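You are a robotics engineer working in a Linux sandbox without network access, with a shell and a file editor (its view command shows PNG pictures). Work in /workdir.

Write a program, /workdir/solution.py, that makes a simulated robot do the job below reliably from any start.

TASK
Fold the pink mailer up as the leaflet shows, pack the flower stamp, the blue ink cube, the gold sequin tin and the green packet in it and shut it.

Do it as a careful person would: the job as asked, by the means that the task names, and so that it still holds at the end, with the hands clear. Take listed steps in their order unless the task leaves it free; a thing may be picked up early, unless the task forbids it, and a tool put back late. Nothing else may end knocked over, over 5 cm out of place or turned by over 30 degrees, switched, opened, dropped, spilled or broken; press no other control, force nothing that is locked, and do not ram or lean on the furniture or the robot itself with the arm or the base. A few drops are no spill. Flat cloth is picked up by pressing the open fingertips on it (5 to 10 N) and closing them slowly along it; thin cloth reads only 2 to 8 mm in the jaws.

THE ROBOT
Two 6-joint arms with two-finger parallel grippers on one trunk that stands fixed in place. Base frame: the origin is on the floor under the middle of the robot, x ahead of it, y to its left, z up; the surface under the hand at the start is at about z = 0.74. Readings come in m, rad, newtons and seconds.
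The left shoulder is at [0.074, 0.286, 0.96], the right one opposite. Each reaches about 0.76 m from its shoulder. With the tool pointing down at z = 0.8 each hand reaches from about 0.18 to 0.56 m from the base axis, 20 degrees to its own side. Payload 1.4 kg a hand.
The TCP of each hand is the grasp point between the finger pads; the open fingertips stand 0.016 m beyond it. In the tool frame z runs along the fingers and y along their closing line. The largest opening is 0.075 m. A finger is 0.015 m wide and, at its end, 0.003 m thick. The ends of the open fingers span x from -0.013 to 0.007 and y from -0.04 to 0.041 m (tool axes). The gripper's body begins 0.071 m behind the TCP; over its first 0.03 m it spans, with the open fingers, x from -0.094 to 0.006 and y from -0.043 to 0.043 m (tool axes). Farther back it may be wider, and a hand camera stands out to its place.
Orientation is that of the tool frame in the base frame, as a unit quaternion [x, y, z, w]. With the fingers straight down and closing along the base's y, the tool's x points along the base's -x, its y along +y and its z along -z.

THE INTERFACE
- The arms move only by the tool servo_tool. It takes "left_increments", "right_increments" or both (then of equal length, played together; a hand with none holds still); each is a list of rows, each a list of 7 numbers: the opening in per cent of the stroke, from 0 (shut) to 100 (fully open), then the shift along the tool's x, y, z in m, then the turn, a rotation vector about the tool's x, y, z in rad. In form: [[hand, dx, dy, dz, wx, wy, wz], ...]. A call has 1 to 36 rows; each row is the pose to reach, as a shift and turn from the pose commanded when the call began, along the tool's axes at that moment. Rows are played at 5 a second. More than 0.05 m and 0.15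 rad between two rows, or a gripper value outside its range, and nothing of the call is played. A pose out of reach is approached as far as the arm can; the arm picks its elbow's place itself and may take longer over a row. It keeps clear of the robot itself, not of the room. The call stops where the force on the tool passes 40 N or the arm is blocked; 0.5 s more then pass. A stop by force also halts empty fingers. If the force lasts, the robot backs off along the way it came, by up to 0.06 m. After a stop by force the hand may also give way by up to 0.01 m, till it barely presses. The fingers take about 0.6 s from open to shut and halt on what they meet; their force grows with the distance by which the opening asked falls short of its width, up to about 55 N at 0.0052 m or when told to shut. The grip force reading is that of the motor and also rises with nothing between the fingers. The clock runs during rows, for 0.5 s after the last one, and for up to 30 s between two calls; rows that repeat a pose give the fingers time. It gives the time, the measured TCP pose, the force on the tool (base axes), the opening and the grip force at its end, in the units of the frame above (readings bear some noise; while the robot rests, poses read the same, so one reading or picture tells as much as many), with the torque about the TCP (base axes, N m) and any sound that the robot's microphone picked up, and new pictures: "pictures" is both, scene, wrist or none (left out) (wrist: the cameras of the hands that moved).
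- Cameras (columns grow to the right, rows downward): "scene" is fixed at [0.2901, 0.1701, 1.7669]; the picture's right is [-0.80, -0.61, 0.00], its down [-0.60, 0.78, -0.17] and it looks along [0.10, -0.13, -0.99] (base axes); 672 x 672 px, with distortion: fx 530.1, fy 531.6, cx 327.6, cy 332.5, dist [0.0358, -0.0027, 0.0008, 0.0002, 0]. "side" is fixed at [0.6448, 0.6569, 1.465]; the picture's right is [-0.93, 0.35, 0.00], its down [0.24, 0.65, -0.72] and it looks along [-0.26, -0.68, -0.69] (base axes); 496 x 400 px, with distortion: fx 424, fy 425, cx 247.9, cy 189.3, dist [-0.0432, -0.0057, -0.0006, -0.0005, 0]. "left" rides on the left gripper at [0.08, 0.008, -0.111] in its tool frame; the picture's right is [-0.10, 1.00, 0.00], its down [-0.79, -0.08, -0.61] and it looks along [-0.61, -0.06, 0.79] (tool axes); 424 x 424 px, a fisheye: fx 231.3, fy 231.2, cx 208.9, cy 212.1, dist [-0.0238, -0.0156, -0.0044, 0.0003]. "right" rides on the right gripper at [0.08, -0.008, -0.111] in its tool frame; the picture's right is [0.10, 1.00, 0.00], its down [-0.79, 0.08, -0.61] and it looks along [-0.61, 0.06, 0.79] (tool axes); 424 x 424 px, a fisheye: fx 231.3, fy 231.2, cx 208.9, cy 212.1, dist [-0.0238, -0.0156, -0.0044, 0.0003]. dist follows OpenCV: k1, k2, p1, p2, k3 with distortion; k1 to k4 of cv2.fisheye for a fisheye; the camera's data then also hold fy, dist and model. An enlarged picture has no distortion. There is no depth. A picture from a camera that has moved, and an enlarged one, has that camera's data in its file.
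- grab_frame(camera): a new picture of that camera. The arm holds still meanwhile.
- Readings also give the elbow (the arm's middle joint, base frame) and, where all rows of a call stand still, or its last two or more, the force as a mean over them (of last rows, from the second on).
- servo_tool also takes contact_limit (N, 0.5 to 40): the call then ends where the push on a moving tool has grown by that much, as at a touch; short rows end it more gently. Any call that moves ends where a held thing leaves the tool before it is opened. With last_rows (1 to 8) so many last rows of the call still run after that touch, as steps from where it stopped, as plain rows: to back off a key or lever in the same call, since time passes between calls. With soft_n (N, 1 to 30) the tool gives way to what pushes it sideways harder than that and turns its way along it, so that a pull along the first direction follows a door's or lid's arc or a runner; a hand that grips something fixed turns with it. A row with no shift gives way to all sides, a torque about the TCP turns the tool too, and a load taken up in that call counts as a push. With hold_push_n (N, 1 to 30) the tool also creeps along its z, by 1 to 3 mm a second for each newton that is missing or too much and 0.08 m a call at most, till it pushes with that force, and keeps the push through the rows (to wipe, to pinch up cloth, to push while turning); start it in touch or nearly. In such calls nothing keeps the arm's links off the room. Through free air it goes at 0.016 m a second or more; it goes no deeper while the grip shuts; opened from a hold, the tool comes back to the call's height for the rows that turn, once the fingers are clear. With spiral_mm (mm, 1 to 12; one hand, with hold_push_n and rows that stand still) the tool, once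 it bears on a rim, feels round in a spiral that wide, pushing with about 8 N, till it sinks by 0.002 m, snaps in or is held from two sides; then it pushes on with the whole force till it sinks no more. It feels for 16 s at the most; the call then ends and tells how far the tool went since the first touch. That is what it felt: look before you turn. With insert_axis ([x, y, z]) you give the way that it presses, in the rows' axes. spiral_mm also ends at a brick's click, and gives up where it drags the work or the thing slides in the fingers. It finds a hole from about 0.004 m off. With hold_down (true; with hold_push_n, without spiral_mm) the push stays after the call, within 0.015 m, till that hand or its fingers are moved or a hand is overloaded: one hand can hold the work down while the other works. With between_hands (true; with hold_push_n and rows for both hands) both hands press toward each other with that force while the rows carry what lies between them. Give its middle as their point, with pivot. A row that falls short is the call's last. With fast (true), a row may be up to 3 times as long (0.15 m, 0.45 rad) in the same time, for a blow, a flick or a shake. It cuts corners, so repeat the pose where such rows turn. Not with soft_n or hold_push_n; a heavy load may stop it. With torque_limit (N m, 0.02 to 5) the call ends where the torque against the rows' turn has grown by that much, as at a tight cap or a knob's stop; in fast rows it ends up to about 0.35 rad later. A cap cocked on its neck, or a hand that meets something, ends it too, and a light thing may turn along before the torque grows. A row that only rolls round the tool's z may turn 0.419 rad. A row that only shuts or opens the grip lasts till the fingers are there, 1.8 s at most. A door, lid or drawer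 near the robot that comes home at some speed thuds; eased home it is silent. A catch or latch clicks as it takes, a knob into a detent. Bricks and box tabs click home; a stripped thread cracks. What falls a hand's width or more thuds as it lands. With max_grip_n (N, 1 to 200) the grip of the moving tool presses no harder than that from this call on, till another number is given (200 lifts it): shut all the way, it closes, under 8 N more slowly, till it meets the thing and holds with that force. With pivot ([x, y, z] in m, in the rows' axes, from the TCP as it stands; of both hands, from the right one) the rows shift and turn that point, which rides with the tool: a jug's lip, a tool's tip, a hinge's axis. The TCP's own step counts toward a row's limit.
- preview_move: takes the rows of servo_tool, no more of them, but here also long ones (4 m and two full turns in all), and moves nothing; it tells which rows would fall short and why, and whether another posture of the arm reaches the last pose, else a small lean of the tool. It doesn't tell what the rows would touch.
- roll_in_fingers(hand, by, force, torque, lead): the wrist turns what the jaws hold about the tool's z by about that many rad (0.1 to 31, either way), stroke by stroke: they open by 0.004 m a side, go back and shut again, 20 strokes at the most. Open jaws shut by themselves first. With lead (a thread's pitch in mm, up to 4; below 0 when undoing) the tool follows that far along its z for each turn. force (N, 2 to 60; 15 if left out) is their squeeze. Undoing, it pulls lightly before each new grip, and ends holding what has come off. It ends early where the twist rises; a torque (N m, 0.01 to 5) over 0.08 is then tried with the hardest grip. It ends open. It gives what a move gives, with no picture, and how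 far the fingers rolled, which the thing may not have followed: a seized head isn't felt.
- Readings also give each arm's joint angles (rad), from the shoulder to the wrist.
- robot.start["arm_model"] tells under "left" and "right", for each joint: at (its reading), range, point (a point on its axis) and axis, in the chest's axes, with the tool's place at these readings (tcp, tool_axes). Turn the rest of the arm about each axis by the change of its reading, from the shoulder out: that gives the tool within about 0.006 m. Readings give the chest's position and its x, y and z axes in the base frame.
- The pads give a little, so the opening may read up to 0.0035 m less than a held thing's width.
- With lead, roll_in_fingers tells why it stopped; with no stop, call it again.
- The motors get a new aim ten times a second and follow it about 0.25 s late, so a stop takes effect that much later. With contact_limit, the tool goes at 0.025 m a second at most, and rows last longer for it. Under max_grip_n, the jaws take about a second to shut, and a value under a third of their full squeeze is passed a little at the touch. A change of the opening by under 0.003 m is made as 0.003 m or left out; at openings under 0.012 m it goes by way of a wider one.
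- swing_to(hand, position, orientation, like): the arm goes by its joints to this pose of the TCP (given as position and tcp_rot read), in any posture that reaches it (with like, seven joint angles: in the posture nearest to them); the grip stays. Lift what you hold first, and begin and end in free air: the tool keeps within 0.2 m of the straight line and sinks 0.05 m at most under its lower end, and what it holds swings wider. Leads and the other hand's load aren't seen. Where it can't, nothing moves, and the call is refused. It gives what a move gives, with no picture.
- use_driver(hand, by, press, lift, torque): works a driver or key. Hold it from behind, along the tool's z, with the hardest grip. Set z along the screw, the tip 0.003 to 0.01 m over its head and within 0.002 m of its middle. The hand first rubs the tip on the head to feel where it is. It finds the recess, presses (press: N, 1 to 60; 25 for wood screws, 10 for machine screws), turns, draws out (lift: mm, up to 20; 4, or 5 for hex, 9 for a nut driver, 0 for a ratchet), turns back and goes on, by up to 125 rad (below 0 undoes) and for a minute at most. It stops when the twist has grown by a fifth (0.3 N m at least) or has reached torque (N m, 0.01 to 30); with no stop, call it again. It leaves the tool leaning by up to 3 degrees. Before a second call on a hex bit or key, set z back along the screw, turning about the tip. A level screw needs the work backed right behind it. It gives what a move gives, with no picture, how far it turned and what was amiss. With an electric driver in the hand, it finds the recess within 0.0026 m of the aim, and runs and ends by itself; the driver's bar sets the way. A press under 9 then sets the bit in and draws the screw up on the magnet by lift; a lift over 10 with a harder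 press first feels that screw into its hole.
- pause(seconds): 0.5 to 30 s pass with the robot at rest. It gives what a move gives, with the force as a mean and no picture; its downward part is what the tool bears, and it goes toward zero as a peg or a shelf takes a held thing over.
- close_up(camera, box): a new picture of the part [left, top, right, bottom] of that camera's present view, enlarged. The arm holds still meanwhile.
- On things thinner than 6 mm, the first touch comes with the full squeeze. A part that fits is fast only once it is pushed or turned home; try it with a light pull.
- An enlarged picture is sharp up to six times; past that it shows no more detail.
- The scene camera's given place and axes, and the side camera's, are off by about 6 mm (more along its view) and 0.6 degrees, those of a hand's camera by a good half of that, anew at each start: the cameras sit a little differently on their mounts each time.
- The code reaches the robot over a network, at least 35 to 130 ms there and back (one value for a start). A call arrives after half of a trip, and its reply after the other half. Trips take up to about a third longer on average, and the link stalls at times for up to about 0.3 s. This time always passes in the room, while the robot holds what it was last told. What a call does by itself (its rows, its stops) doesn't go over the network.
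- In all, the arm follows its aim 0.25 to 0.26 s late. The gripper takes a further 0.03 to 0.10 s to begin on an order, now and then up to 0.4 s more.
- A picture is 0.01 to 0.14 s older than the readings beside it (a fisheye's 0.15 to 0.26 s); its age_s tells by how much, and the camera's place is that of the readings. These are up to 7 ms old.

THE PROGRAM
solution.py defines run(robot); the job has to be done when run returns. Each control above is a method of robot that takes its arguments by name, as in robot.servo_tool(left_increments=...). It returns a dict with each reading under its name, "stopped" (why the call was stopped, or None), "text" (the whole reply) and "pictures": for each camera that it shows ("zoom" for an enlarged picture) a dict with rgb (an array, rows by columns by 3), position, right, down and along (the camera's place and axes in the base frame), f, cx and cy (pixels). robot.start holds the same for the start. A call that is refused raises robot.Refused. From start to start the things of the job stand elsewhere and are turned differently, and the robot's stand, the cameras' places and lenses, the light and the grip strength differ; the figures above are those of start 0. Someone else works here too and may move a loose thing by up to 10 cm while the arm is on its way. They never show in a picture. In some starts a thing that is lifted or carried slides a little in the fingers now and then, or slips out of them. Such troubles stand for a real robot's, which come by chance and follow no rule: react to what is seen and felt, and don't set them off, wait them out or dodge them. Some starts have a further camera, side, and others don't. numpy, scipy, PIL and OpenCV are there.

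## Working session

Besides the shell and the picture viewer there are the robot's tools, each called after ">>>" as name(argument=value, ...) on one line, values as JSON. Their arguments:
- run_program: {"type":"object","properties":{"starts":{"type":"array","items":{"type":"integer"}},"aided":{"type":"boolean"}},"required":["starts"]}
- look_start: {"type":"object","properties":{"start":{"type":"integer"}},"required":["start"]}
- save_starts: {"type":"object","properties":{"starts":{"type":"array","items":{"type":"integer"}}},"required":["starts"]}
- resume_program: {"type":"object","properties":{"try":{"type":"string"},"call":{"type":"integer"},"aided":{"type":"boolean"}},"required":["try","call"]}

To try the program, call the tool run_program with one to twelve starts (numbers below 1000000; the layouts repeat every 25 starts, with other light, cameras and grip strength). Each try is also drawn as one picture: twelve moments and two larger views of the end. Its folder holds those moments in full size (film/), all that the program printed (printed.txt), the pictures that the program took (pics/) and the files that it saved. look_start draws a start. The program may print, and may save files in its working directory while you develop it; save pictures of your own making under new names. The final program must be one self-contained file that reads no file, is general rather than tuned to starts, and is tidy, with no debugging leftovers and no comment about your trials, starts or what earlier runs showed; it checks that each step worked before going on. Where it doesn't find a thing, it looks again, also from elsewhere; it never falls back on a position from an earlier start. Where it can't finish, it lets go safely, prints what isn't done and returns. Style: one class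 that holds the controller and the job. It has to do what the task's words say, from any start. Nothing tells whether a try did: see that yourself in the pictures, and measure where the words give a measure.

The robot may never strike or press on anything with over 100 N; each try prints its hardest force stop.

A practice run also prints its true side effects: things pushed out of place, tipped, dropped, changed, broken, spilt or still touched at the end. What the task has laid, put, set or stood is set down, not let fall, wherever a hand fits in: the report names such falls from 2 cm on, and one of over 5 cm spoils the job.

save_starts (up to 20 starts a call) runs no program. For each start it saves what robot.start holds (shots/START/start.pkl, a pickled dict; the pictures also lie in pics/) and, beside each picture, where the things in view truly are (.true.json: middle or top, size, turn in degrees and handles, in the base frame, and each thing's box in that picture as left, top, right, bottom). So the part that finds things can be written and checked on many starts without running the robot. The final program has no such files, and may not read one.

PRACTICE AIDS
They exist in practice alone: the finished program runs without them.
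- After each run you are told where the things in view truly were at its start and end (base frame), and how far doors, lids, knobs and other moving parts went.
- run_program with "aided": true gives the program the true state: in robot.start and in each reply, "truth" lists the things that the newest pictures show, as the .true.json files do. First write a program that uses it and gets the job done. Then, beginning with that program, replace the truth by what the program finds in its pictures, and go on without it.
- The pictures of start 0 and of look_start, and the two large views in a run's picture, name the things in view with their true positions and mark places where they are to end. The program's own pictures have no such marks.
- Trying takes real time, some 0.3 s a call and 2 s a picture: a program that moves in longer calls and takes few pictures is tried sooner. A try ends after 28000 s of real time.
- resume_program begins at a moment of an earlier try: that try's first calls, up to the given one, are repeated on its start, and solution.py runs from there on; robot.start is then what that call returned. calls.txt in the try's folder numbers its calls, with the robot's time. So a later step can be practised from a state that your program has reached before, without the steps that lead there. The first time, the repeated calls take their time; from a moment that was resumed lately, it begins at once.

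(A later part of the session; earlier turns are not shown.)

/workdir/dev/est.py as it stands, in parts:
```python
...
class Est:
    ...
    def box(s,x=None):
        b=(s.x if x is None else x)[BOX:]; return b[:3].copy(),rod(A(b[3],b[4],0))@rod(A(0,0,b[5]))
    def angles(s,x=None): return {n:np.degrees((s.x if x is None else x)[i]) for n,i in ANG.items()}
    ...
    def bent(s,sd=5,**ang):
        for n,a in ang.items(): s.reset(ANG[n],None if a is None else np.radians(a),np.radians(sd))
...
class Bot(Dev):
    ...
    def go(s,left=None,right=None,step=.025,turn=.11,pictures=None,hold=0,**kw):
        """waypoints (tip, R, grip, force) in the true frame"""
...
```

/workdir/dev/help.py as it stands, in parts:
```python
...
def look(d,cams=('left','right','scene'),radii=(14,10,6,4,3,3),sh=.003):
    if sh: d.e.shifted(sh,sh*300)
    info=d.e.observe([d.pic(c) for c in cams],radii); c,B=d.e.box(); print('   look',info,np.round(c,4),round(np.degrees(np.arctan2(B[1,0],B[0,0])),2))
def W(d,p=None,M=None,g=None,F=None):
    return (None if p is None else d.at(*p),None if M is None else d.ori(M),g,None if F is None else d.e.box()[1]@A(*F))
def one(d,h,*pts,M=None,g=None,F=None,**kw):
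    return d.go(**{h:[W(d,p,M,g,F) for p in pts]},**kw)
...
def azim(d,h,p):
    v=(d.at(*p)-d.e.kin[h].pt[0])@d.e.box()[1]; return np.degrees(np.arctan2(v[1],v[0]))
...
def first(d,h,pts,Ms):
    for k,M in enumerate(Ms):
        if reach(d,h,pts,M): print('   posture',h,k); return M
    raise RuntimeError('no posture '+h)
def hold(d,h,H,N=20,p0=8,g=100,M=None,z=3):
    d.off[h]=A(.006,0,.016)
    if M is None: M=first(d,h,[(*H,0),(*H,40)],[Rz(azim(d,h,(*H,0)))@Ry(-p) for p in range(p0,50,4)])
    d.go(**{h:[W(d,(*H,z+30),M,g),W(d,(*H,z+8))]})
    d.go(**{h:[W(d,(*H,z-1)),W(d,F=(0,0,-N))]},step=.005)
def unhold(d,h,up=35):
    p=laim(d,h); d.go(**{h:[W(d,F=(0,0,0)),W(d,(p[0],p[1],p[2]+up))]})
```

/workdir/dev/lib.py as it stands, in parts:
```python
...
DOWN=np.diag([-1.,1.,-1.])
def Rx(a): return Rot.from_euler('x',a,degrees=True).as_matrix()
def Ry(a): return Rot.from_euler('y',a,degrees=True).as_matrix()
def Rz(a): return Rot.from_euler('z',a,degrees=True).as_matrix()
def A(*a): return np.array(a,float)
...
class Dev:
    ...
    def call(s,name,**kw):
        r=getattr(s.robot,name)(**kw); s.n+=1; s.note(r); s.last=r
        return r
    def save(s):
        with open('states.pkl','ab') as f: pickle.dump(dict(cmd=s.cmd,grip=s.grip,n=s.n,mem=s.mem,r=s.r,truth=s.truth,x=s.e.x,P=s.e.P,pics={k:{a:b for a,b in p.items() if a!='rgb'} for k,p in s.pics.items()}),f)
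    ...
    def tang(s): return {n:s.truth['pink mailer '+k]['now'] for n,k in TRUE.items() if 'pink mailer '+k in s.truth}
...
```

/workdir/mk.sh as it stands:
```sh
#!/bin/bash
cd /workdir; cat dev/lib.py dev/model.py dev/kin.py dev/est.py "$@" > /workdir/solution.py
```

View /workdir/start0/pics/000_scene.png

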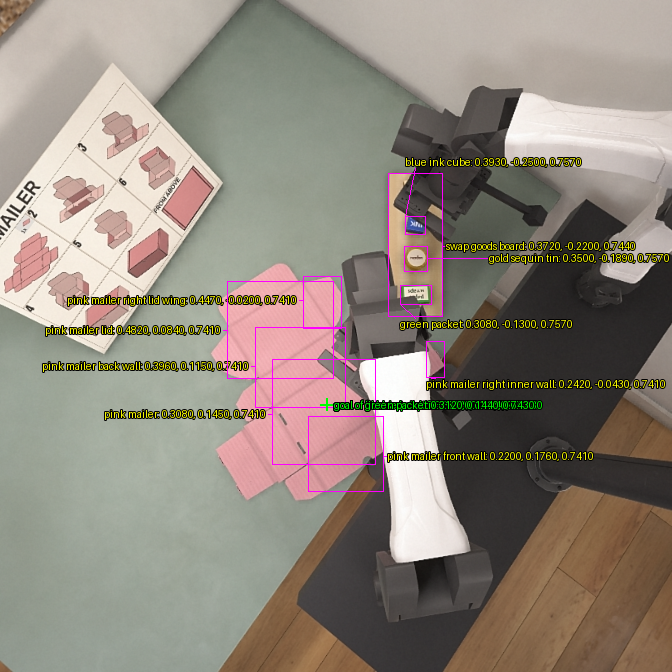

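```bash
cd /workdir; for f in 10 16 17 9 8; do echo "== e$f"; cat dev/e$f.py; done; cat dev/dry.py dev/util.py mo.py last.sh; ls pics | head; ls v
```

```text
== e10
def drag(d,x,y,hd,pts={'left':(0,110),'right':(0,-110)},depth=4,**kw):
    c0,B0=d.e.box(); h0=np.degrees(np.arctan2(B0[1,0],B0[0,0]))
    M={'left':Rx(-5),'right':Rx(20)@Ry(-12)}
    def pose(h,t,z):
        c=c0+(A(x,y,c0[2])-c0)*t; B=Rz(h0+(hd-h0)*t); return (c+B@A(*pts[h],z)/1000,B@M[h]@DOWN,0)
    d.go(**{h:[pose(h,0,40),pose(h,0,10)] for h in pts})
    d.go(**{h:[pose(h,0,3-depth)] for h in pts},step=.005,hold=1)
    d.go(**{h:[pose(h,t,3-depth) for t in np.linspace(0,1,12)[1:]] for h in pts},step=.012,hold=2,pictures='scene',**kw); d.angles()
    d.go(**{h:[pose(h,1,50)] for h in pts},pictures='scene'); d.angles()
    c,B=d.box(); d.e.x[BOX:BOX+2]=c[:2]; d.e.x[BOX+5]=np.arctan2(B[1,0],B[0,0])
def run(robot):
    d=Bot(robot,('017_start12',6))
    drag(d,.40,.12,20)
    drag(d,.38,.10,0,depth=2)
    drag(d,.39,.12,0,depth=0,hold_push_n=3)
    print(d.last['text'])
    d.save()
== e16
def run(robot):
    d=Bot(robot,('026_start12',30)); O='back lid wingL'; h='left'
    d.off[h]=A(.006,.0375,.016); X=192; N=9
    ML=first(d,h,[(X,144,-3),(X,90,60)],[Rx(-7)@Ry(-p) for p in range(0,50,4)])
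    def arc(a,dn=0): r=np.radians(a); return W(d,(X,87.4+53*np.cos(r)+1.5*np.sin(r),1.5-1.5*np.cos(r)+53*np.sin(r)-dn),F=(0,-N*np.cos(r),-N*np.sin(r)))
    one(d,h,(X,145,30),M=ML); unhold(d,'right'); hold(d,'right',(95,-50))
    one(d,h,(X,146,10)); one(d,h,(X,144,-3),step=.005,hold=1)
    one(d,h,(X,140.5,-3),F=(0,-N,0),hold=1)
    for a in(8,15,25,35,45,55,65):
        d.go(left=[arc(a,-3)],step=.003,pictures='wrist'); d.angles(O)
    d.go(left=[W(d,F=(0,0,0)),W(d,(X,150,60))],pictures='wrist'); d.angles(O)
    d.save()
== e17
def run(robot):
    d=Bot(robot,('030_start12',49)); O='back lid tuck wingL bearL'; h='left'
    ML=Rx(-52)@Ry(-10)
    def arc(a,r,y,dn=5): a=np.radians(a); return (61.5+r*np.cos(a)+dn*np.sin(a),y,1.5+r*np.sin(a)-dn*np.cos(a))
    one(d,h,(190,160,8),(190,120,5),(190,88,5),M=ML,step=.01,pictures='wrist'); d.angles(O)
    one(d,h,(190,65,9),step=.006,pictures='wrist'); d.angles(O)
    for a,r,y in((15,128,55),(30,125,50),(50,120,50),(70,110,55),(88,100,60)):
        one(d,h,arc(a,r,y),step=.012,pictures='both' if a==88 else 'wrist'); d.angles(O)
    one(d,h,arc(60,115,60),arc(30,125,60),step=.02,pictures='both'); d.angles(O)
    d.save()
== e9
def run(robot):
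    d=Bot(robot,('020_start12',41)); O='front fearL'; L=['left']
    def arc(a,r=42,s=1): a=np.radians(a); return (-92,94.8+r*np.cos(a)+s*1.5*np.sin(a),1.5+r*np.sin(a)-s*1.5*np.cos(a))
    d.off['left']=A(0,.003,.016)
    both(d,(-92,145,85),(-92,60,85),(-92,60,40),M=Rx(-3),hands=L)
    for low,w in((60,0),(30,0),(3,0),(3,20)):
        both(d,*[arc(a,42,-1) for a in range(110,low-1,-10)],arc(low,42,-1),step=.012,pictures='wrist',hold=1,hands=L); d.angles(O)
        if w: d.call('pause',seconds=w)
        both(d,*[arc(a,42,-1) for a in range(low,121,10)],(-92,60,40),step=.012,pictures='wrist',hold=2,hands=L); d.angles(O)
    d.off['left']=A(0,-.003,.016)
    both(d,(-92,60,85),(-92,150,85),(-92,150,25),M=Rx(-25),hands=L)
    for top,w in((150,0),(150,10),(150,20),(178,0),(178,10),(178,30)):
        both(d,*[arc(a,42) for a in range(50,top+1,10)],arc(top),step=.012,pictures='wrist',hold=1,hands=L); d.angles(O)
        if w: d.call('pause',seconds=w)
        both(d,*[arc(a,42) for a in range(top,49,-10)],(-92,145,25),step=.012,pictures='wrist',hold=2,hands=L); d.angles(O)
    d.save()
== e8
def run(robot):
    d=Bot(robot); d.calib()
    both(d,(0,120,70),M=Rx(-15),hold=1)
    d.save()
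    for g in(100,50,15):
        both(d,(0,120,70),g=g,hold=3,pictures='wrist')
        for h in SG:
            d.call('close_up',camera=h,box=[120,150,300,330])
    both(d,(0,120,70),g=100,hold=3)
    d.save()
"""dry run: IK only"""
import sys,io,os
os.chdir('/tmp')
src=open('/workdir/solution.py').read(); exec(src)
class Fake:
    start={}
    def __getattr__(s,n): return lambda **k: dict(stopped=None,text='',pictures={'zoom':None})
def _move(s,left=None,right=None,**k):
    for h,w in(('left',left),('right',right)):
        if w:
            p,R,g=w[-1]; s.cmd[h]=(p,R); s.r[h+'_position']=p; s.r[h+'_tcp_rot']=Rot.from_matrix(R).as_quat(); s.r[h+'_joint angles']=np.insert(s.q[h],2,0)
    s.n+=1; s.last=dict(stopped=None,text=''); return s.last
_init=Dev.__init__
def init(s,robot,state=None):
    with open(f'/workdir/runs/{state[0]}/states.pkl','rb') as f: robot.start=pickle.load(f)['r']
    _init(s,robot,state)
Dev.__init__=init; Dev.move=_move; Dev.save=lambda s:None; Dev.angles=lambda *a,**k:None; Dev.zoom=lambda *a,**k:None
look=lambda *a,**k:None
Bot.tell=lambda s,h: print(s.n,h,np.round(laim(s,h)),np.round(s.q[h],2)) if len(sys.argv)>1 else None
run(Fake()); print('dry ok')
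exec(open('/workdir/dev/lib.py').read()); exec(open('/workdir/dev/model.py').read())
from PIL import Image
import glob
def load(f):
    p=json.load(open(f[:-4]+'.json')); p={k:(np.array(v) if isinstance(v,list) else v) for k,v in p.items()}
    p['rgb']=np.array(Image.open(f).convert('RGB')); return p
def show(ims,cols,f='/workdir/v/a.png'):
    h=max(i.shape[0] for i in ims); w=max(i.shape[1] for i in ims); W=np.zeros((h*((len(ims)-1)//cols+1),w*cols,3),np.uint8)
    for k,i in enumerate(ims): W[k//cols*h:k//cols*h+i.shape[0],k%cols*w:k%cols*w+i.shape[1]]=i
    Image.fromarray(W).save(f)
exec(open('/workdir/dev/kin.py').read())
exec(open('/workdir/dev/est.py').read())
#!/usr/bin/env python3
import sys,os
from PIL import Image, ImageDraw
cols=int(sys.argv[1]); w=int(sys.argv[2]); fs=sys.argv[3:]
ims=[Image.open(f).convert('RGB') for f in fs]
ims=[i.resize((w,int(w*i.size[1]/i.size[0])),Image.LANCZOS) for i in ims]
rows=[ims[i:i+cols] for i in range(0,len(ims),cols)]
H=[max(i.size[1] for i in r) for r in rows]
W=Image.new('RGB',(cols*w,sum(H)))
for k,(f,i) in enumerate(zip(fs,ims)):
    d=ImageDraw.Draw(i); d.rectangle([0,0,90,12],fill=(0,0,0)); d.text((2,0),os.path.basename(f)[:-4],fill=(255,255,0))
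    W.paste(i,(k%cols*w,sum(H[:k//cols])))
W.save('/workdir/v/a.png')
#!/bin/bash
cd /workdir; R=$(ls -d runs/* | tail -1); echo $R; n=${1:-30}; head -$n $R/printed.txt | cut -c1-130
Z=$(ls $R/pics/*zoom*.png 2>/dev/null | tail -${2:-6}); [ -n "$Z" ] && python3 mo.py 3 420 $Z
a.png
all0.png
all1.png
all2.png
b.png
```

```bash
cd /workdir; cat > dev/prim.py <<'E'
UP=A(0,0,1)
def nrm(v): return v/np.linalg.norm(v)
def polar(H,u,a,r,back=0):
    a=np.radians(a); e=u*np.cos(a)+UP*np.sin(a); n=u*np.sin(a)-UP*np.cos(a)
    return H+e*r+n*back,e
def padoff(d,h,M,u,g):
    R=M@DOWN; sy=np.sign(R[:,1]@u); x=.006 if R[2,0]<-.05 else (-.0049 if R[2,0]>.05 else .0005)
    d.off[h]=A(x,sy*.0375*g/100,.016)
def strut(d,h,H,u,L,M,N,top,O,g=55,lead=3):
    padoff(d,h,M,u,g); E=H+u*L
    one(d,h,E+u*5+UP*30,M=M,g=g); one(d,h,E+u*5+UP*8)
    one(d,h,E+u*3.5-UP*4.5,step=.005,hold=1); one(d,h,E-UP*4.5,F=-u*N,hold=1)
    w=[]
    for a in range(5,top+1,5):
        p,e=polar(H,u,a,L,1.5); w.append(W(d,p+UP*lead,F=-e*N))
    d.go(**{h:w},step=.003,pictures='wrist'); d.angles(O)
    p,e=polar(H,u,top-15,L+12)
    d.go(**{h:[W(d,p,F=(0,0,0)),W(d,p+u*20)]},step=.015,pictures='wrist',hold=1); d.angles(O)
def scoop(d,h,H,u,L,M,a0,top,O,g=55,N=4,dip=12,r1=None,wait=0,back=True):
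    padoff(d,h,M,u,g); E,_=polar(H,u,a0,L,1.5); R=M@DOWN; slope=-(R[:,2]@u)/-R[2,2]
    z=max(4,E[2]-dip); T=E+(z-E[2])*(UP+u*slope); v=T-H; r0=np.linalg.norm(v); b0=np.degrees(np.arctan2(v[2],v@u)); r1=r1 or L-16
    one(d,h,T+u*22+UP*25,T+u*16,M=M,g=g); one(d,h,T,step=.006)
    w=[]
    for a in np.linspace(b0,top,int((top-b0)/8)+2):
        t=np.clip((a-b0)/(70-b0),0,1); p,e=polar(H,u,a,r0+(r1-r0)*t,1.5*t+3*np.clip((a-90)/60,0,1)); w.append(W(d,p,F=-e*N*(1-t)))
    d.go(**{h:w},step=.008,pictures='wrist',hold=1); d.angles(O)
    if wait: d.call('pause',seconds=wait)
    if back:
        rest=.55*(top-12)
        d.go(**{h:[W(d,polar(H,u,a,r1,4)[0]) for a in np.linspace(top,rest-10,8)]+[W(d,polar(H,u,rest-10,L+15,14)[0]+UP*10)]},step=.015,pictures='wrist',hold=1); d.angles(O)
E
cat > dev/e18.py <<'E'
def run(robot):
    d=Bot(robot,('022_start12',18)); O='front back lid wingL'; h='left'
    X,Y=A(1,0,0),A(0,1,0)
    one(d,h,(-100,60,70),M=Rz(-90),g=55)
    hold(d,'right',(150,-50))
    H=A(-61.5,35,1.5)
    strut(d,h,H,-X,62.8,Ry(-9)@Rz(-90),11,60,O)
    scoop(d,h,H,-X,62.8,Ry(-15)@Rz(-90),d.tang()['front'],105,O,N=6)
    H=A(192,87.4,1.5)
    ML=first(d,h,[(192,144,-3),(192,90,60)],[Rx(-9)@Ry(-p) for p in range(0,50,4)])
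    one(d,h,(-80,60,110),(150,150,90),M=Rz(-45))
    strut(d,h,H,Y,53.1,ML,9,60,O)
    ML=first(d,h,[(192,144,-3),(192,90,60),(192,50,10)],[Rx(-28)@Ry(-p) for p in range(0,50,4)])
    scoop(d,h,H,Y,53.1,ML,d.tang()['wingL'],175,O,wait=3)
    d.save()
E
./mk.sh dev/help.py dev/prim.py dev/e18.py; python3 - <<'E'
import re
s=open('/workdir/dev/dry.py').read()
if 'tang' not in s:
    s=s.replace("look=lambda","import collections\nDev.tang=lambda s:collections.defaultdict(lambda:25.)\nlook=lambda")
    open('/workdir/dev/dry.py','w').write(s)
E
python3 dev/dry.py v
```

```text
19 left [-100.   60.   70.] [ 0.68  0.27  2.16  0.7   1.62 -0.75]
   posture right 7
20 right [150. -50.  11.] [ 0.65  1.23  0.83  0.45  1.55 -0.05]
21 right [150. -50.   2.] [ 0.65  1.24  0.84  0.43  1.55 -0.05]
22 left [-129.   35.   31.] [ 0.84  0.34  2.27  0.43  1.75 -0.61]
23 left [-129.   35.    9.] [ 0.84  0.41  2.29  0.34  1.75 -0.61]
24 left [-128.   35.   -3.] [ 0.83  0.46  2.3   0.29  1.75 -0.61]
25 left [-124.   35.   -3.] [ 0.82  0.46  2.29  0.29  1.75 -0.62]
26 left [-94.  35.  58.] [ 0.74  0.33  2.14  0.55  1.74 -0.7 ]
27 left [-134.   35.   54.] [ 0.85  0.26  2.25  0.52  1.75 -0.59]
28 left [-132.   35.   15.] [ 0.9   0.36  2.36  0.27  1.84 -0.55]
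29 left [-116.   35.   15.] [ 0.85  0.38  2.33  0.27  1.83 -0.6 ]
30 left [-52.  35.  47.] [ 0.69  0.4   2.11  0.43  1.81 -0.76]
31 left [-129.   35.   52.] [ 0.89  0.24  2.31  0.43  1.84 -0.56]
   posture left 3
32 left [150. 150.  90.] [ 0.08  1.16  0.57  1.4   1.63 -0.57]
33 left [192. 146.  31.] [0.03 1.08 0.92 0.89 1.5  0.2 ]
34 left [192. 146.   9.] [0.03 1.11 0.96 0.83 1.5  0.2 ]
35 left [192. 144.  -3.] [0.04 1.13 0.97 0.8  1.5  0.2 ]
36 left [192. 140.  -3.] [0.04 1.14 0.96 0.8  1.5  0.21]
37 left [192. 115.  50.] [0.09 1.09 0.84 0.96 1.51 0.26]
38 left [192. 153.  48.] [0.02 1.06 0.9  0.93 1.5  0.18]
   posture left 2
39 left [192. 146.  11.] [-0.08  1.21  0.8   0.94  1.14  0.13]
40 left [192. 130.  11.] [-0.05  1.21  0.81  0.92  1.15  0.16]
41 left [192.  51.   9.] [0.09 1.24 0.76 0.87 1.18 0.32]
43 left [192. 113.  76.] [-0.02  1.14  0.68  1.11  1.15  0.19]
dry ok
```

>>> resume_program(try="022_start12", call=18, aided=true)

```text
start 12: the program ran to its end; ended at 97 s after 25 calls; force stops 0; side effects: swap box lid is still touched; picture: runs/032_start12/film.png
truly, at the start (base frame, m): pink mailer middle [0.445, 0.045, 0.741], turned -89.0 degrees; flower stamp middle [0.395, -0.292, 0.757], turned -95.0 degrees; pink mailer inside top [0.449, 0.045, 0.743], turned -89.0 degrees; blue ink cube middle [0.467, -0.305, 0.757], turned -109.0 degrees; gold sequin tin middle [0.54, -0.319, 0.757], turned -101.0 degrees; green packet middle [0.611, -0.332, 0.757], turned -97.0 degrees; pink mailer front wall middle [0.353, 0.043, 0.741], turned to 0.0 degrees (shut 90.0, open 0.0); pink mailer right front ear middle [0.357, -0.08, 0.741], turned to -0.0 degrees (shut 90.0, open 0.0); pink mailer left front ear middle [0.351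, 0.165, 0.741], turned to -0.0 degrees (shut 90.0, open 0.0); pink mailer right outer wall middle [0.449, -0.085, 0.741], turned to 0.0 degrees (shut 90.0, open 0.0); pink mailer left outer wall middle [0.442, 0.175, 0.741], turned to 0.0 degrees (shut 90.0, open 0.0); swap goods board middle [0.503, -0.312, 0.744], turned -101.0 degrees; pink mailer right inner wall middle [0.45, -0.154, 0.741], turned to 0.0 degrees (shut 90.0, open 0.0); pink mailer right wall top middle [0.449, -0.12, 0.741], turned to 0.0 degrees (shut 90.0, open 0.0); pink mailer left wall top middle [0.441, 0.21, 0.741], turned to 0.0 degrees (shut 90.0, open 0.0); pink mailer left inner wall middle [0.441, 0.244, 0.741], turned to 0.0 degrees (shut 90.0, open 0.0)
truly, at the end (base frame, m): pink mailer middle [0.4, 0.122, 0.742], turned -86.0 degrees; flower stamp middle [0.395, -0.292, 0.757], turned -95.0 degrees; pink mailer inside top [0.404, 0.122, 0.743], turned -86.0 degrees; blue ink cube middle [0.467, -0.305, 0.757], turned -109.0 degrees; gold sequin tin middle [0.54, -0.319, 0.757], turned -101.0 degrees; green packet middle [0.611, -0.332, 0.757], turned -97.0 degrees; pink mailer right lid wing middle [0.593, 0.026, 0.742], turned to 0.6 degrees (shut 90.0, open 0.0); pink mailer lid middle [0.584, 0.136, 0.741], turned to 0.2 degrees (shut 90.0, open 0.0); pink mailer left lid wing middle [0.578, 0.219, 0.765], turned to 99.0 degrees (shut 90.0, open 0.0); pink mailer back wall middle [0.493, 0.129, 0.742], turned to -0.3 degrees (shut 90.0, open 0.0); pink mailer right back ear middle [0.501, 0.007, 0.742], turned to 0.3 degrees (shut 90.0, open 0.0); pink mailer left back ear middle [0.482, 0.251, 0.742], turned to 0.2 degrees (shut 90.0, open 0.0); pink mailer tuck flap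 middle [0.671, 0.143, 0.742], turned to 0.1 degrees (shut 90.0, open 0.0); pink mailer right outer wall middle [0.41, -0.008, 0.742], turned to 0.0 degrees (shut 90.0, open 0.0); pink mailer right wall top middle [0.413, -0.043, 0.742], turned to 0.1 degrees (shut 90.0, open 0.0); pink mailer right inner wall middle [0.415, -0.077, 0.742], turned to 0.1 degrees (shut 90.0, open 0.0)
truly, parts that move: pink mailer front wall turns from 90 (shut) to 0 (open) degrees: 0 at the start, 0 to 2.6 on the way, 0.9 at the end; pink mailer right front ear turns from 90 (shut) to 0 (open) degrees: -0 at the start, -0.1 to -0 on the way, -0 at the end; pink mailer left front ear turns from 90 (shut) to 0 (open) degrees: -0 at the start, -0.1 to -0 on the way, -0.1 at the end; pink mailer right outer wall turns from 90 (shut) to 0 (open) degrees: 0 at the start, -0.1 to 0 on the way, 0 at the end; pink mailer left outer wall turns from 90 (shut) to 0 (open) degrees: 0 at the start, -0.1 to 0 on the way, -0.1 at the end; pink mailer right inner wall turns from 90 (shut) to 0 (open) degrees: 0 at the start, 0 to 0.1 on the way, 0.1 at the end; pink mailer right wall top turns from 90 (shut) to 0 (open) degrees: 0 at the start, 0 to 0.1 on the way, 0.1 at the end; pink mailer left wall top turns from 90 (shut) to 0 (open) degrees: 0 at the start, 0 to 0.1 on the way, 0 at the end
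  8.4] err=[-3.   0.5 -1.1] rot=0.4 F=[-0.1 -0.3  1.2] gap=40.9
#24 t=45.6 l tip=[-131.3   36.4    0.2] err=[-3.4  1.4  3.2] rot=0.8 F=[-3.  -1.5 27.8] gap=40.9
#25 t=47.0 l tip=[-126.7   36.1    1.3] err=[-2.4  1.1  4.3] rot=1.1 F=[-15.7   0.5  21.5] gap=42.0
#26 t=52.8 l tip=[-113.1   36.3   49.8] err=[-18.9   1.3  -8.4] rot=4.4 F=[-9.   1.5  1.2] gap=41.7
   ang: front=2.6 back=7.2 lid=5.2 | [0.399, 0.118, 0.76] 6.0 12
#27 t=54.5 l tip=[-134.9   34.7   50.3] err=[-0.5 -0.3 -4.1] rot=0.7 F=[ 0.4 -0.6 -0.3] gap=40.9
   ang: front=0.6 back=-0.2 lid=0.2 wingL=0.3 | [0.397, 0.118, 0.742] 6.0 0
#28 t=55.9 l tip=[-142.5   34.9    2.2] err=[-1.3 -0.1 -1.8] rot=0.1 F=[-0.3  0.1  4.5] gap=40.9
#29 t=57.1 l tip=[-140.9   35.9    1.6] err=[-15.7   0.9  -2.4] rot=3.4 F=[-8.  -2.1 13.3] gap=41.2
#30 t=61.5 l tip=[-51.9  33.8  43.9] err=[-0.3 -1.3 -3.3] rot=0.4 F=[ 0.5 -0.1  0.4] gap=40.9
   ang: front=0.9 back=-0.3 lid=0.2 wingL=0.3* | [0.4, 0.122, 0.742] 4.0 0
#31 t=64.5 l tip=[-129.6   34.4   47. ] err=[-0.3 -0.6 -5.1] rot=0.5 F=[0.3 0.7 0.4] gap=40.9
   ang: front=0.9 back=-0.3 lid=0.2 wingL=0.3* | [0.4, 0.122, 0.742] 4.0 0
   posture left 3
#32 t=68.7 l tip=[150.2 150.8  84.5] err=[ 0.2  0.8 -5.5] rot=0.5 F=[-2.5 -0.3  0.8] gap=40.9
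#33 t=70.9 l tip=[191.5 145.3  27.8] err=[-0.5 -0.2 -3.7] rot=0.2 F=[ 2.6  0.  -0.4] gap=40.9
#34 t=71.7 l tip=[192.1 144.8   6.6] err=[ 0.1 -0.7 -2.9] rot=0.2 F=[-1.7  0.7  0.5] gap=40.9
#35 t=73.0 l tip=[191.8 143.3  -2. ] err=[-0.1 -0.7  1. ] rot=0.1 F=[1.6 0.6 6.8] gap=40.9
#36 t=74.4 l tip=[191.7 132.2  -1.3] err=[-0.3 -8.3  1.7] rot=0.7 F=[0.9 9.  6.8] gap=41.7
#37 t=80.2 l tip=[190.6 116.8  39.1] err=[ -1.4   1.6 -10.6] rot=0.9 F=[0.3 6.1 3.2] gap=41.4
   ang: front=0.9* back=-0.3 lid=0.2 wingL=48.6 | [0.4, 0.122, 0.742] 4.0 0
#38 t=82.0 l tip=[189.9 152.9  42.9] err=[-2.1 -0.5 -4.6] rot=0.5 F=[ 0.9 -0.3 -0.3] gap=40.9
   ang: front=0.9* back=-0.3 lid=0.2 wingL=20.3 | [0.4, 0.122, 0.742] 4.0 0
   posture left 2
#39 t=83.8 l tip=[190.7 146.6   5.4] err=[-1.2 -0.7 -1.2] rot=0.4 F=[0.3 0.2 0.4] gap=40.9
#40 t=85.0 l tip=[190.4 131.6   3.3] err=[-1.6  0.2 -3.3] rot=0.2 F=[ 4.4  0.5 -0.2] gap=40.9
#41 t=90.4 l tip=[190.2  53.8   6.2] err=[-1.8  3.  -3. ] rot=1.0 F=[-0.1  1.1  1.4] gap=40.9
   ang: front=0.9* back=-0.3 lid=0.2 wingL=171.2 | [0.4, 0.122, 0.742] 4.0 0
#43 t=96.9 l tip=[192.7 112.9  72.7] err=[ 0.7 -0.5 -3.3] rot=0.4 F=[ 1.   0.9 -0. ] gap=40.9
   ang: front=0.9* back=-0.3 lid=0.2 wingL=99.0 | [0.4, 0.122, 0.742] 4.0 0
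```

```bash
cd /workdir; sed -i 's/def strut(d,h,H,u,L,M,N,top,O,g=55,lead=3)/def strut(d,h,H,u,L,M,N,top,O,g=55,lead=3,dz=3.5)/; s/UP\*4.5/UP*dz/g' dev/prim.py
cat >> dev/prim.py <<'E'
X,Y=A(1,0,0),A(0,1,0)
def fix(d):
    c,B=d.box(); d.e.x[BOX:BOX+2]=c[:2]; d.e.x[BOX+5]=np.arctan2(B[1,0],B[0,0])
def see(d,cams=('scene',),**k):
    t=d.tang(); d.e.bent(3,**t); look(d,cams,**k)
E
cat > dev/e19.py <<'E'
def run(robot):
    d=Bot(robot,('032_start12',43)); O='front back lid wingL'; h='right'
    unhold(d,'right',60); d.go(left=[W(d,(100,200,120))],right=[W(d,(0,-160,100),Rz(70)@Ry(-10))],pictures='both')
    see(d,('left','right','scene'))
    hold(d,'left',(15,40),M=Rx(-12)@Ry(-5))
    H=A(-61.5,-45,1.5); M=Ry(-9)@Rz(90)
    M=first(d,h,[(-128,-45,-3),(-60,-45,60)],[Rx(p)@Ry(-9)@Rz(90) for p in range(8,50,4)])
    strut(d,h,H,-X,62.8,M,11,60,O)
    scoop(d,h,H,-X,62.8,Rx(10)@Ry(-22)@Rz(90),d.tang()['front'],100,O,N=5)
    unhold(d,'left',60)
    d.go(left=[W(d,(190,110,110),Ry(-14),45)],right=[W(d,(-60,-70,100),Rz(20)@Ry(-28))],pictures='both')
    see(d,('left','right','scene'))
    hold(d,'right',(-30,-50),M=Rz(20)@Ry(-28))
    h='left'; d.off[h]=A(0,0,.008)
    one(d,h,(192,81,80),(192,81,30),pictures='wrist'); one(d,h,(192,85,30),g=0,hold=3,pictures='wrist'); d.angles(O)
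    Hb=A(61.5,85,1.5)
    for a0,a1 in((0,30),(30,60),(60,85),(85,100)):
        w=[]
        for a in np.linspace(a0,a1,5)[1:]:
            p=Hb+Ry(-a)@(A(63.2,0,0)+Ry(-min(a/2,8))@A(67.3,0,28.5)); w.append(W(d,p,Ry(-14-a*.6)))
        d.go(left=w,step=.015,pictures='both' if a1==100 else 'wrist'); d.angles(O)
    d.call('pause',seconds=2)
    w=[W(d,Hb+Ry(-a)@A(130.5,0,28.5),Ry(-14-a*.6)) for a in(90,75,60,50)]
    d.go(left=w,step=.02); d.go(left=[W(d,g=60)],hold=2,pictures='both'); d.angles(O)
    d.save()
E
./mk.sh dev/help.py dev/prim.py dev/e19.py; sed -i 's/^look=lambda/see=lambda *a,**k:None\nlook=lambda/' dev/dry.py; python3 dev/dry.py v
```

```text
44 right [150. -50.  62.] [ 0.65  1.16  0.75  0.6   1.55 -0.05]
45 left [100. 200. 120.] [-0.21  0.67  1.37  0.99  1.13 -0.01]
45 right [   0. -160.  100.] [ 0.65  0.73  1.3   0.98  1.44 -0.71]
46 left [15. 40. 11.] [0.28 0.66 1.84 0.46 1.46 0.44]
47 left [15. 40.  2.] [0.28 0.69 1.85 0.43 1.46 0.44]
   posture right 0
48 right [-129.  -45.   31.] [ 1.08  0.74  1.58  0.62  1.6  -0.63]
49 right [-129.  -45.    9.] [ 1.08  0.78  1.6   0.56  1.6  -0.63]
50 right [-128.  -45.   -2.] [ 1.07  0.81  1.61  0.53  1.6  -0.64]
51 right [-124.  -45.   -2.] [ 1.07  0.82  1.59  0.53  1.6  -0.64]
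52 right [-94. -45.  58.] [ 1.01  0.77  1.41  0.76  1.59 -0.7 ]
53 right [-134.  -45.   54.] [ 1.09  0.69  1.57  0.69  1.6  -0.62]
54 right [-130.  -45.   15.] [ 1.15  0.68  1.81  0.31  1.8  -0.57]
55 right [-114.  -45.   15.] [ 1.12  0.7   1.77  0.32  1.79 -0.6 ]
56 right [-55. -45.  48.] [ 1.01  0.73  1.56  0.48  1.75 -0.71]
57 right [-131.  -45.   49.] [ 1.16  0.6   1.78  0.42  1.8  -0.57]
58 left [15. 40. 62.] [0.28 0.55 1.79 0.63 1.46 0.44]
59 left [190. 110. 110.] [0.12 1.03 0.71 1.14 1.68 0.25]
59 right [-60. -70. 100.] [0.86 0.46 1.78 0.45 1.74 0.33]
60 right [-30. -50.  11.] [0.89 0.78 1.65 0.27 1.75 0.35]
61 right [-30. -50.   2.] [0.89 0.8  1.66 0.24 1.75 0.35]
62 left [192.  81.  30.] [0.18 1.12 0.9  0.87 1.69 0.3 ]
63 left [192.  85.  30.] [0.17 1.11 0.91 0.87 1.69 0.3 ]
64 left [152.  85.  97.] [0.23 0.58 1.67 0.34 1.79 0.32]
65 left [ 92.  85. 129.] [ 0.34  0.2   2.26 -0.16  1.95  0.33]
66 left [ 35.  85. 130.] [ 0.49  0.06  2.69 -0.69  2.15  0.31]
67 left [  3.  85. 119.] [ 0.62  0.21  2.91 -1.2   2.31  0.28]
69 left [124.  85. 120.] [0.28 0.35 2.03 0.01 1.88 0.32]
70 left [124.  85. 120.] [0.28 0.35 2.03 0.01 1.88 0.32]
dry ok
```

```bash
cd /workdir; sed -i 's/-14-a\*\.6/-14-a*.42/g' dev/e19.py; ./mk.sh dev/help.py dev/prim.py dev/e19.py; python3 dev/dry.py v | tail -8
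```

```text
63 left [192.  85.  30.] [0.17 1.11 0.91 0.87 1.69 0.3 ]
64 left [152.  85.  97.] [0.22 0.64 1.54 0.5  1.76 0.32]
65 left [ 92.  85. 129.] [0.3  0.27 2.05 0.16 1.87 0.35]
66 left [ 35.  85. 130.] [ 0.42  0.03  2.45 -0.15  2.01  0.39]
67 left [  3.  85. 119.] [ 0.52 -0.04  2.67 -0.38  2.13  0.42]
69 left [124.  85. 120.] [0.26 0.42 1.84 0.28 1.83 0.33]
70 left [124.  85. 120.] [0.26 0.42 1.84 0.28 1.83 0.33]
dry ok
```

>>> resume_program(try="032_start12", call=43, aided=true)

```text
start 12: the program ran to its end; ended at 154 s after 27 calls; force stops 1, the hardest at 47 N; side effects: swap box is still touched; picture: runs/033_start12/film.png
truly, at the start (base frame, m): pink mailer middle [0.445, 0.045, 0.741], turned -89.0 degrees; flower stamp middle [0.395, -0.292, 0.757], turned -95.0 degrees; pink mailer inside top [0.449, 0.045, 0.743], turned -89.0 degrees; blue ink cube middle [0.467, -0.305, 0.757], turned -109.0 degrees; gold sequin tin middle [0.54, -0.319, 0.757], turned -101.0 degrees; green packet middle [0.611, -0.332, 0.757], turned -97.0 degrees; pink mailer front wall middle [0.353, 0.043, 0.741], turned to 0.0 degrees (shut 90.0, open 0.0); pink mailer right front ear middle [0.357, -0.08, 0.741], turned to -0.0 degrees (shut 90.0, open 0.0); pink mailer left front ear middle [0.351, 0.165, 0.741], turned to -0.0 degrees (shut 90.0, open 0.0); pink mailer right outer wall middle [0.449, -0.085, 0.741], turned to 0.0 degrees (shut 90.0, open 0.0); pink mailer left outer wall middle [0.442, 0.175, 0.741], turned to 0.0 degrees (shut 90.0, open 0.0); swap goods board middle [0.503, -0.312, 0.744], turned -101.0 degrees; pink mailer right inner wall middle [0.45, -0.154, 0.741], turned to 0.0 degrees (shut 90.0, open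 0.0); pink mailer right wall top middle [0.449, -0.12, 0.741], turned to 0.0 degrees (shut 90.0, open 0.0); pink mailer left wall top middle [0.441, 0.21, 0.741], turned to 0.0 degrees (shut 90.0, open 0.0); pink mailer left inner wall middle [0.441, 0.244, 0.741], turned to 0.0 degrees (shut 90.0, open 0.0)
truly, at the end (base frame, m): pink mailer middle [0.423, 0.124, 0.742], turned -73.0 degrees; flower stamp middle [0.395, -0.292, 0.757], turned -95.0 degrees; pink mailer inside top [0.427, 0.125, 0.743], turned -73.0 degrees; blue ink cube middle [0.467, -0.305, 0.757], turned -109.0 degrees; gold sequin tin middle [0.54, -0.319, 0.757], turned -101.0 degrees; green packet middle [0.611, -0.332, 0.757], turned -97.0 degrees; pink mailer front wall middle [0.334, 0.097, 0.742], turned to 0.3 degrees (shut 90.0, open 0.0); pink mailer right front ear middle [0.37, -0.02, 0.742], turned to 0.0 degrees (shut 90.0, open 0.0); pink mailer right outer wall middle [0.46, -0.001, 0.742], turned to 0.0 degrees (shut 90.0, open 0.0); pink mailer left lid wing middle [0.576, 0.258, 0.765], turned to 95.6 degrees (shut 90.0, open 0.0); pink mailer left back ear middle [0.475, 0.267, 0.742], turned to 0.2 degrees (shut 90.0, open 0.0); pink mailer right wall top middle [0.47, -0.034, 0.742], turned to 0.0 degrees (shut 90.0, open 0.0); pink mailer back wall middle [0.512, 0.151, 0.742], turned to -0.0 degrees (shut 90.0, open 0.0); pink mailer lid middle [0.599, 0.177, 0.742], turned to -0.0 degrees (shut 90.0, open 0.0); pink mailer left front ear middle [0.3, 0.214, 0.742], turned to 0.1 degrees (shut 90.0, open 0.0); pink mailer right back ear middle [0.546, 0.033, 0.742], turned to 0.3 degrees (shut 90.0, open 0.0)
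truly, parts that move: pink mailer front wall turns from 90 (shut) to 0 (open) degrees: 0 at the start, 0 to 2.6 on the way, 0.3 at the end; pink mailer right front ear turns from 90 (shut) to 0 (open) degrees: -0 at the start, -0.1 to -0 on the way, 0 at the end; pink mailer left front ear turns from 90 (shut) to 0 (open) degrees: -0 at the start, -0.1 to 0.1 on the way, 0.1 at the end; pink mailer right outer wall turns from 90 (shut) to 0 (open) degrees: 0 at the start, -0.1 to 0.1 on the way, 0 at the end; pink mailer left outer wall turns from 90 (shut) to 0 (open) degrees: 0 at the start, -0.1 to 0.1 on the way, 0 at the end; pink mailer right inner wall turns from 90 (shut) to 0 (open) degrees: 0 at the start, 0 to 0.1 on the way, 0 at the end; pink mailer right wall top turns from 90 (shut) to 0 (open) degrees: 0 at the start, 0 to 0.1 on the way, 0 at the end; pink mailer left wall top turns from 90 (shut) to 0 (open) degrees: 0 at the start, 0 to 0.1 on the way, 0 at the end
 t=119.7 r tip=[-132.   -42.2   50.8] err=[ 2.4  2.8 -3.6] rot=0.6 F=[ 0.1  0.5 -0.4] gap=41.2
   ang: front=0.4 back=0.0 lid=0.2* wingL=98.7 | [0.423, 0.123, 0.741] 17.0 0
#54 t=121.2 r tip=[-141.   -41.3    1.3] err=[ 0.8  3.7 -2.7] rot=0.6 F=[-0.6 -0.4  1.5] gap=41.2
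#55 t=122.4 r tip=[-137.3  -42.8    0.2] err=[-11.6   2.2  -3.8] rot=3.4 F=[-8.6 -0.7 10.1] gap=41.4
#56 t=126.6 r tip=[-52.7 -43.2  45.7] err=[ 2.7  1.8 -2.3] rot=0.8 F=[ 0.5  0.5 -0.6] gap=41.2
   ang: front=0.4 back=0.0 lid=0.2* wingL=98.7* | [0.423, 0.123, 0.741] 17.0 0
#57 t=129.6 r tip=[-128.5  -41.6   46.4] err=[ 2.7  3.4 -2.4] rot=0.3 F=[ 1.1  1.2 -0.2] gap=41.2
   ang: front=0.4 back=0.0 lid=0.2* wingL=98.7 | [0.423, 0.123, 0.741] 17.0 0
#58 t=131.0 l tip=[11.7 44.6 65. ] err=[-2.4  4.6 -4.6] rot=1.5 F=[-0.7  0.7 -1.1] gap=74.8
#59 t=133.8 l tip=[186.3 109.8 106.2] err=[-3.7 -0.2 -3.8] rot=1.3 F=[-1.5  0.6 -0. ] gap=33.9
#59 t=133.8 r tip=[-57.6 -68.3  96.9] err=[ 2.4  1.7 -3.1] rot=0.2 F=[ 0.1  0.4 -0.2] gap=41.2
   look [(203, 17), (465, 90), (500, 33)] [0.4043 0.1245 0.74  ] 5.81
#60 t=135.7 r tip=[-25.8 -48.8   8.8] err=[ 4.2  1.2 -2.2] rot=0.6 F=[-1.1 -0.8  0.7] gap=74.8
#61 t=137.7 r tip=[-34.9 -54.8  -8.6] err=[ -4.9  -4.8 -10.6] rot=1.2 F=[-0.9 -2.3 29.8] gap=74.5
#62 t=139.0 l tip=[186.5  81.   26.3] err=[-5.5 -0.  -3.7] rot=1.5 F=[ 2.6 -1.1 -1.3] gap=33.9
#63 t=140.4 l tip=[186.2  86.1  25.1] err=[-5.7  1.2 -4.9] rot=1.7 F=[-0.1 -0.3 -0.5] gap=0.0
   ang: front=0.3 back=-0.0 lid=-0.0 wingL=95.6 | [0.423, 0.124, 0.741] 17.0 0
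#64 t=142.6 l tip=[148.4  87.8  89.4] err=[-3.3  2.8 -7.5] rot=1.8 F=[ 2.  -0.6 -0.7] gap=0.0
   ang: front=0.3 back=-0.0 lid=-0.0 wingL=95.6 | [0.423, 0.124, 0.741] 17.0 0
#65 t=144.8 l tip=[ 89.4  86.7 124.8] err=[-2.5  1.7 -4.5] rot=1.7 F=[ 0.9 -0.4 -0.1] gap=0.0
   ang: front=0.3 back=-0.0 lid=-0.0* wingL=95.6 | [0.423, 0.124, 0.741] 17.0 0
#66 t=146.2 l tip=[ 33.5  85.6 127.5] err=[-1.6  0.6 -2.7] rot=1.6 F=[ 0.9 -0.9  0.5] gap=0.0
   ang: front=0.3 back=-0.0 lid=-0.0* wingL=95.6* | [0.423, 0.124, 0.742] 17.0 0
#67 t=147.6 l tip=[  0.8  87.3 117. ] err=[-1.8  2.3 -2. ] rot=1.9 F=[ 0.1  0.3 -1.1] gap=0.0
   ang: front=0.3 back=-0.0 lid=-0.0* wingL=95.6* | [0.423, 0.124, 0.742] 17.0 0
#69 t=152.4 l tip=[121.8  86.5 117.3] err=[-1.8  1.5 -2.5] rot=1.1 F=[-1.6  0.1 -0.5] gap=0.0
#70 t=153.9 l tip=[121.2  86.3 116.5] err=[-2.3  1.3 -3.3] rot=1.5 F=[ 0.2 -0.2  0.5] gap=44.5
   ang: front=0.3 back=-0.0 lid=-0.0 wingL=95.6 | [0.423, 0.124, 0.742] 17.0 0
```

```bash
cd /workdir; head -45 runs/033*/printed.txt | cut -c1-140; ls runs/033*/pics
```

```text
#44 t=99.1 r tip=[150.8 -48.7  57.2] err=[ 0.8  1.4 -4.8] rot=0.3 F=[ 2.2  1.1 -0.1] gap=75.0
#45 t=101.3 l tip=[ 99.6 201.7 114.5] err=[-0.4  1.7 -5.5] rot=0.5 F=[ 1.3 -0.   0.7] gap=40.9
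#45 t=101.3 r tip=[   1.6 -158.1   97.5] err=[ 1.6  1.9 -2.5] rot=0.3 F=[ 2.4  1.2 -0.1] gap=75.0
   look [(374, 347), (449, 316), (501, 383)] [0.3995 0.121  0.74  ] 4.32
#46 t=103.9 l tip=[14.7 40.7  9.7] err=[-0.3  0.7 -1.3] rot=0.2 F=[ 0.3 -0.2  7.8] gap=74.8
STOPPED stopped in row 7 (left hand): the force on the tool passed its limit at 47 N (the readings are from after the stop); the commanded p
RESYNC []
#47 t=106.6 l tip=[13.8 40.2  9.2] err=[-0.3  0.2 -0.3] rot=0.1 F=[ 1.5 -0.5  9.5] gap=74.5
   posture right 0
#48 t=108.6 r tip=[-126.1  -41.1   31.6] err=[3.2 3.9 0.1] rot=0.6 F=[-0.7 -0.3  0.5] gap=41.2
#49 t=109.3 r tip=[-126.7  -40.8    9.8] err=[2.6 4.2 0.3] rot=0.6 F=[0.5 0.8 0.4] gap=41.2
#50 t=110.7 r tip=[-126.6  -41.3   -0. ] err=[1.2 3.7 2. ] rot=0.6 F=[-0.8 -0.9  6.9] gap=41.2
#51 t=112.1 r tip=[-72.5 -24.    8.2] err=[51.8 21.  10.2] rot=10.7 F=[-1.  -0.9  0.3] gap=41.2
#52 t=117.9 r tip=[-73.2 -40.9  49.5] err=[21.   4.1 -8.7] rot=3.9 F=[-0.9 -1.2 -0.1] gap=41.2
   ang: front=0.4 back=0.0 lid=0.2* wingL=98.7 | [0.423, 0.123, 0.741] 17.0 0
#53 t=119.7 r tip=[-132.   -42.2   50.8] err=[ 2.4  2.8 -3.6] rot=0.6 F=[ 0.1  0.5 -0.4] gap=41.2
   ang: front=0.4 back=0.0 lid=0.2* wingL=98.7 | [0.423, 0.123, 0.741] 17.0 0
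#54 t=121.2 r tip=[-141.   -41.3    1.3] err=[ 0.8  3.7 -2.7] rot=0.6 F=[-0.6 -0.4  1.5] gap=41.2
#55 t=122.4 r tip=[-137.3  -42.8    0.2] err=[-11.6   2.2  -3.8] rot=3.4 F=[-8.6 -0.7 10.1] gap=41.4
#56 t=126.6 r tip=[-52.7 -43.2  45.7] err=[ 2.7  1.8 -2.3] rot=0.8 F=[ 0.5  0.5 -0.6] gap=41.2
   ang: front=0.4 back=0.0 lid=0.2* wingL=98.7* | [0.423, 0.123, 0.741] 17.0 0
#57 t=129.6 r tip=[-128.5  -41.6   46.4] err=[ 2.7  3.4 -2.4] rot=0.3 F=[ 1.1  1.2 -0.2] gap=41.2
   ang: front=0.4 back=0.0 lid=0.2* wingL=98.7 | [0.423, 0.123, 0.741] 17.0 0
#58 t=131.0 l tip=[11.7 44.6 65. ] err=[-2.4  4.6 -4.6] rot=1.5 F=[-0.7  0.7 -1.1] gap=74.8
#59 t=133.8 l tip=[186.3 109.8 106.2] err=[-3.7 -0.2 -3.8] rot=1.3 F=[-1.5  0.6 -0. ] gap=33.9
#59 t=133.8 r tip=[-57.6 -68.3  96.9] err=[ 2.4  1.7 -3.1] rot=0.2 F=[ 0.1  0.4 -0.2] gap=41.2
   look [(203, 17), (465, 90), (500, 33)] [0.4043 0.1245 0.74  ] 5.81
#60 t=135.7 r tip=[-25.8 -48.8   8.8] err=[ 4.2  1.2 -2.2] rot=0.6 F=[-1.1 -0.8  0.7] gap=74.8
#61 t=137.7 r tip=[-34.9 -54.8  -8.6] err=[ -4.9  -4.8 -10.6] rot=1.2 F=[-0.9 -2.3 29.8] gap=74.5
#62 t=139.0 l tip=[186.5  81.   26.3] err=[-5.5 -0.  -3.7] rot=1.5 F=[ 2.6 -1.1 -1.3] gap=33.9
#63 t=140.4 l tip=[186.2  86.1  25.1] err=[-5.7  1.2 -4.9] rot=1.7 F=[-0.1 -0.3 -0.5] gap=0.0
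   ang: front=0.3 back=-0.0 lid=-0.0 wingL=95.6 | [0.423, 0.124, 0.741] 17.0 0
#64 t=142.6 l tip=[148.4  87.8  89.4] err=[-3.3  2.8 -7.5] rot=1.8 F=[ 2.  -0.6 -0.7] gap=0.0
   ang: front=0.3 back=-0.0 lid=-0.0 wingL=95.6 | [0.423, 0.124, 0.741] 17.0 0
#65 t=144.8 l tip=[ 89.4  86.7 124.8] err=[-2.5  1.7 -4.5] rot=1.7 F=[ 0.9 -0.4 -0.1] gap=0.0
   ang: front=0.3 back=-0.0 lid=-0.0* wingL=95.6 | [0.423, 0.124, 0.741] 17.0 0
#66 t=146.2 l tip=[ 33.5  85.6 127.5] err=[-1.6  0.6 -2.7] rot=1.6 F=[ 0.9 -0.9  0.5] gap=0.0
   ang: front=0.3 back=-0.0 lid=-0.0* wingL=95.6* | [0.423, 0.124, 0.742] 17.0 0
#67 t=147.6 l tip=[  0.8  87.3 117. ] err=[-1.8  2.3 -2. ] rot=1.9 F=[ 0.1  0.3 -1.1] gap=0.0
   ang: front=0.3 back=-0.0 lid=-0.0* wingL=95.6* | [0.423, 0.124, 0.742] 17.0 0
#69 t=152.4 l tip=[121.8  86.5 117.3] err=[-1.8  1.5 -2.5] rot=1.1 F=[-1.6  0.1 -0.5] gap=0.0
#70 t=153.9 l tip=[121.2  86.3 116.5] err=[-2.3  1.3 -3.3] rot=1.5 F=[ 0.2 -0.2  0.5] gap=44.5
   ang: front=0.3 back=-0.0 lid=-0.0 wingL=95.6 | [0.423, 0.124, 0.742] 17.0 0
061_left.json
061_left.png
064_left.json
064_left.png
064_right.json
064_right.png
064_scene.json
064_scene.png
072_right.json
072_right.png
074_right.json
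074_right.png
077_right.json
077_right.png
079_right.json
079_right.png
081_left.json
081_left.png
081_right.json
081_right.png
081_scene.json
081_scene.png
084_left.json
084_left.png
085_left.json
085_left.png
086_left.json
086_left.png
088_left.json
088_left.png
089_left.json
089_left.png
090_left.json
090_left.png
090_scene.json
090_scene.png
093_left.json
093_left.png
093_scene.json
093_scene.png
```

```bash
cd /workdir; cat >> dev/prim.py <<'E'
def hold(d,h,H,N=24,yaw=None,p0=8,g=100,z=3):
    d.off[h]=A(.006,0,.016)
    if yaw is None: yaw=azim(d,h,(*H,0))
    M=first(d,h,[(*H,0),(*H,40)],[Rz(yaw)@Ry(-p) for p in range(p0,50,4)])
    d.go(**{h:[W(d,(*H,z+30),M,g),W(d,(*H,z+8))]})
    F=N*.35; d.go(**{h:[W(d,(*H,z)),W(d,F=(0,0,-F))]},step=.005)
    for k in range(4):
        f=d.F(h)[2]
        if f>N-4: break
        F+=min(8,(N-f)*.55); d.go(**{h:[W(d,F=(0,0,-F))]})
E
sed -i "s/hold(d,'left',(15,40),M=Rx(-12)@Ry(-5))/hold(d,'left',(22,40),yaw=-60,p0=12)/; s/hold(d,'right',(-30,-50),M=Rz(20)@Ry(-28))/hold(d,'right',(-25,-45),yaw=25,p0=28)/" dev/e19.py; ./mk.sh dev/help.py dev/prim.py dev/e19.py; python3 dev/dry.py | tail -8
```

```text
   posture left 0
   posture right 0
   posture right 0
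dry ok
```

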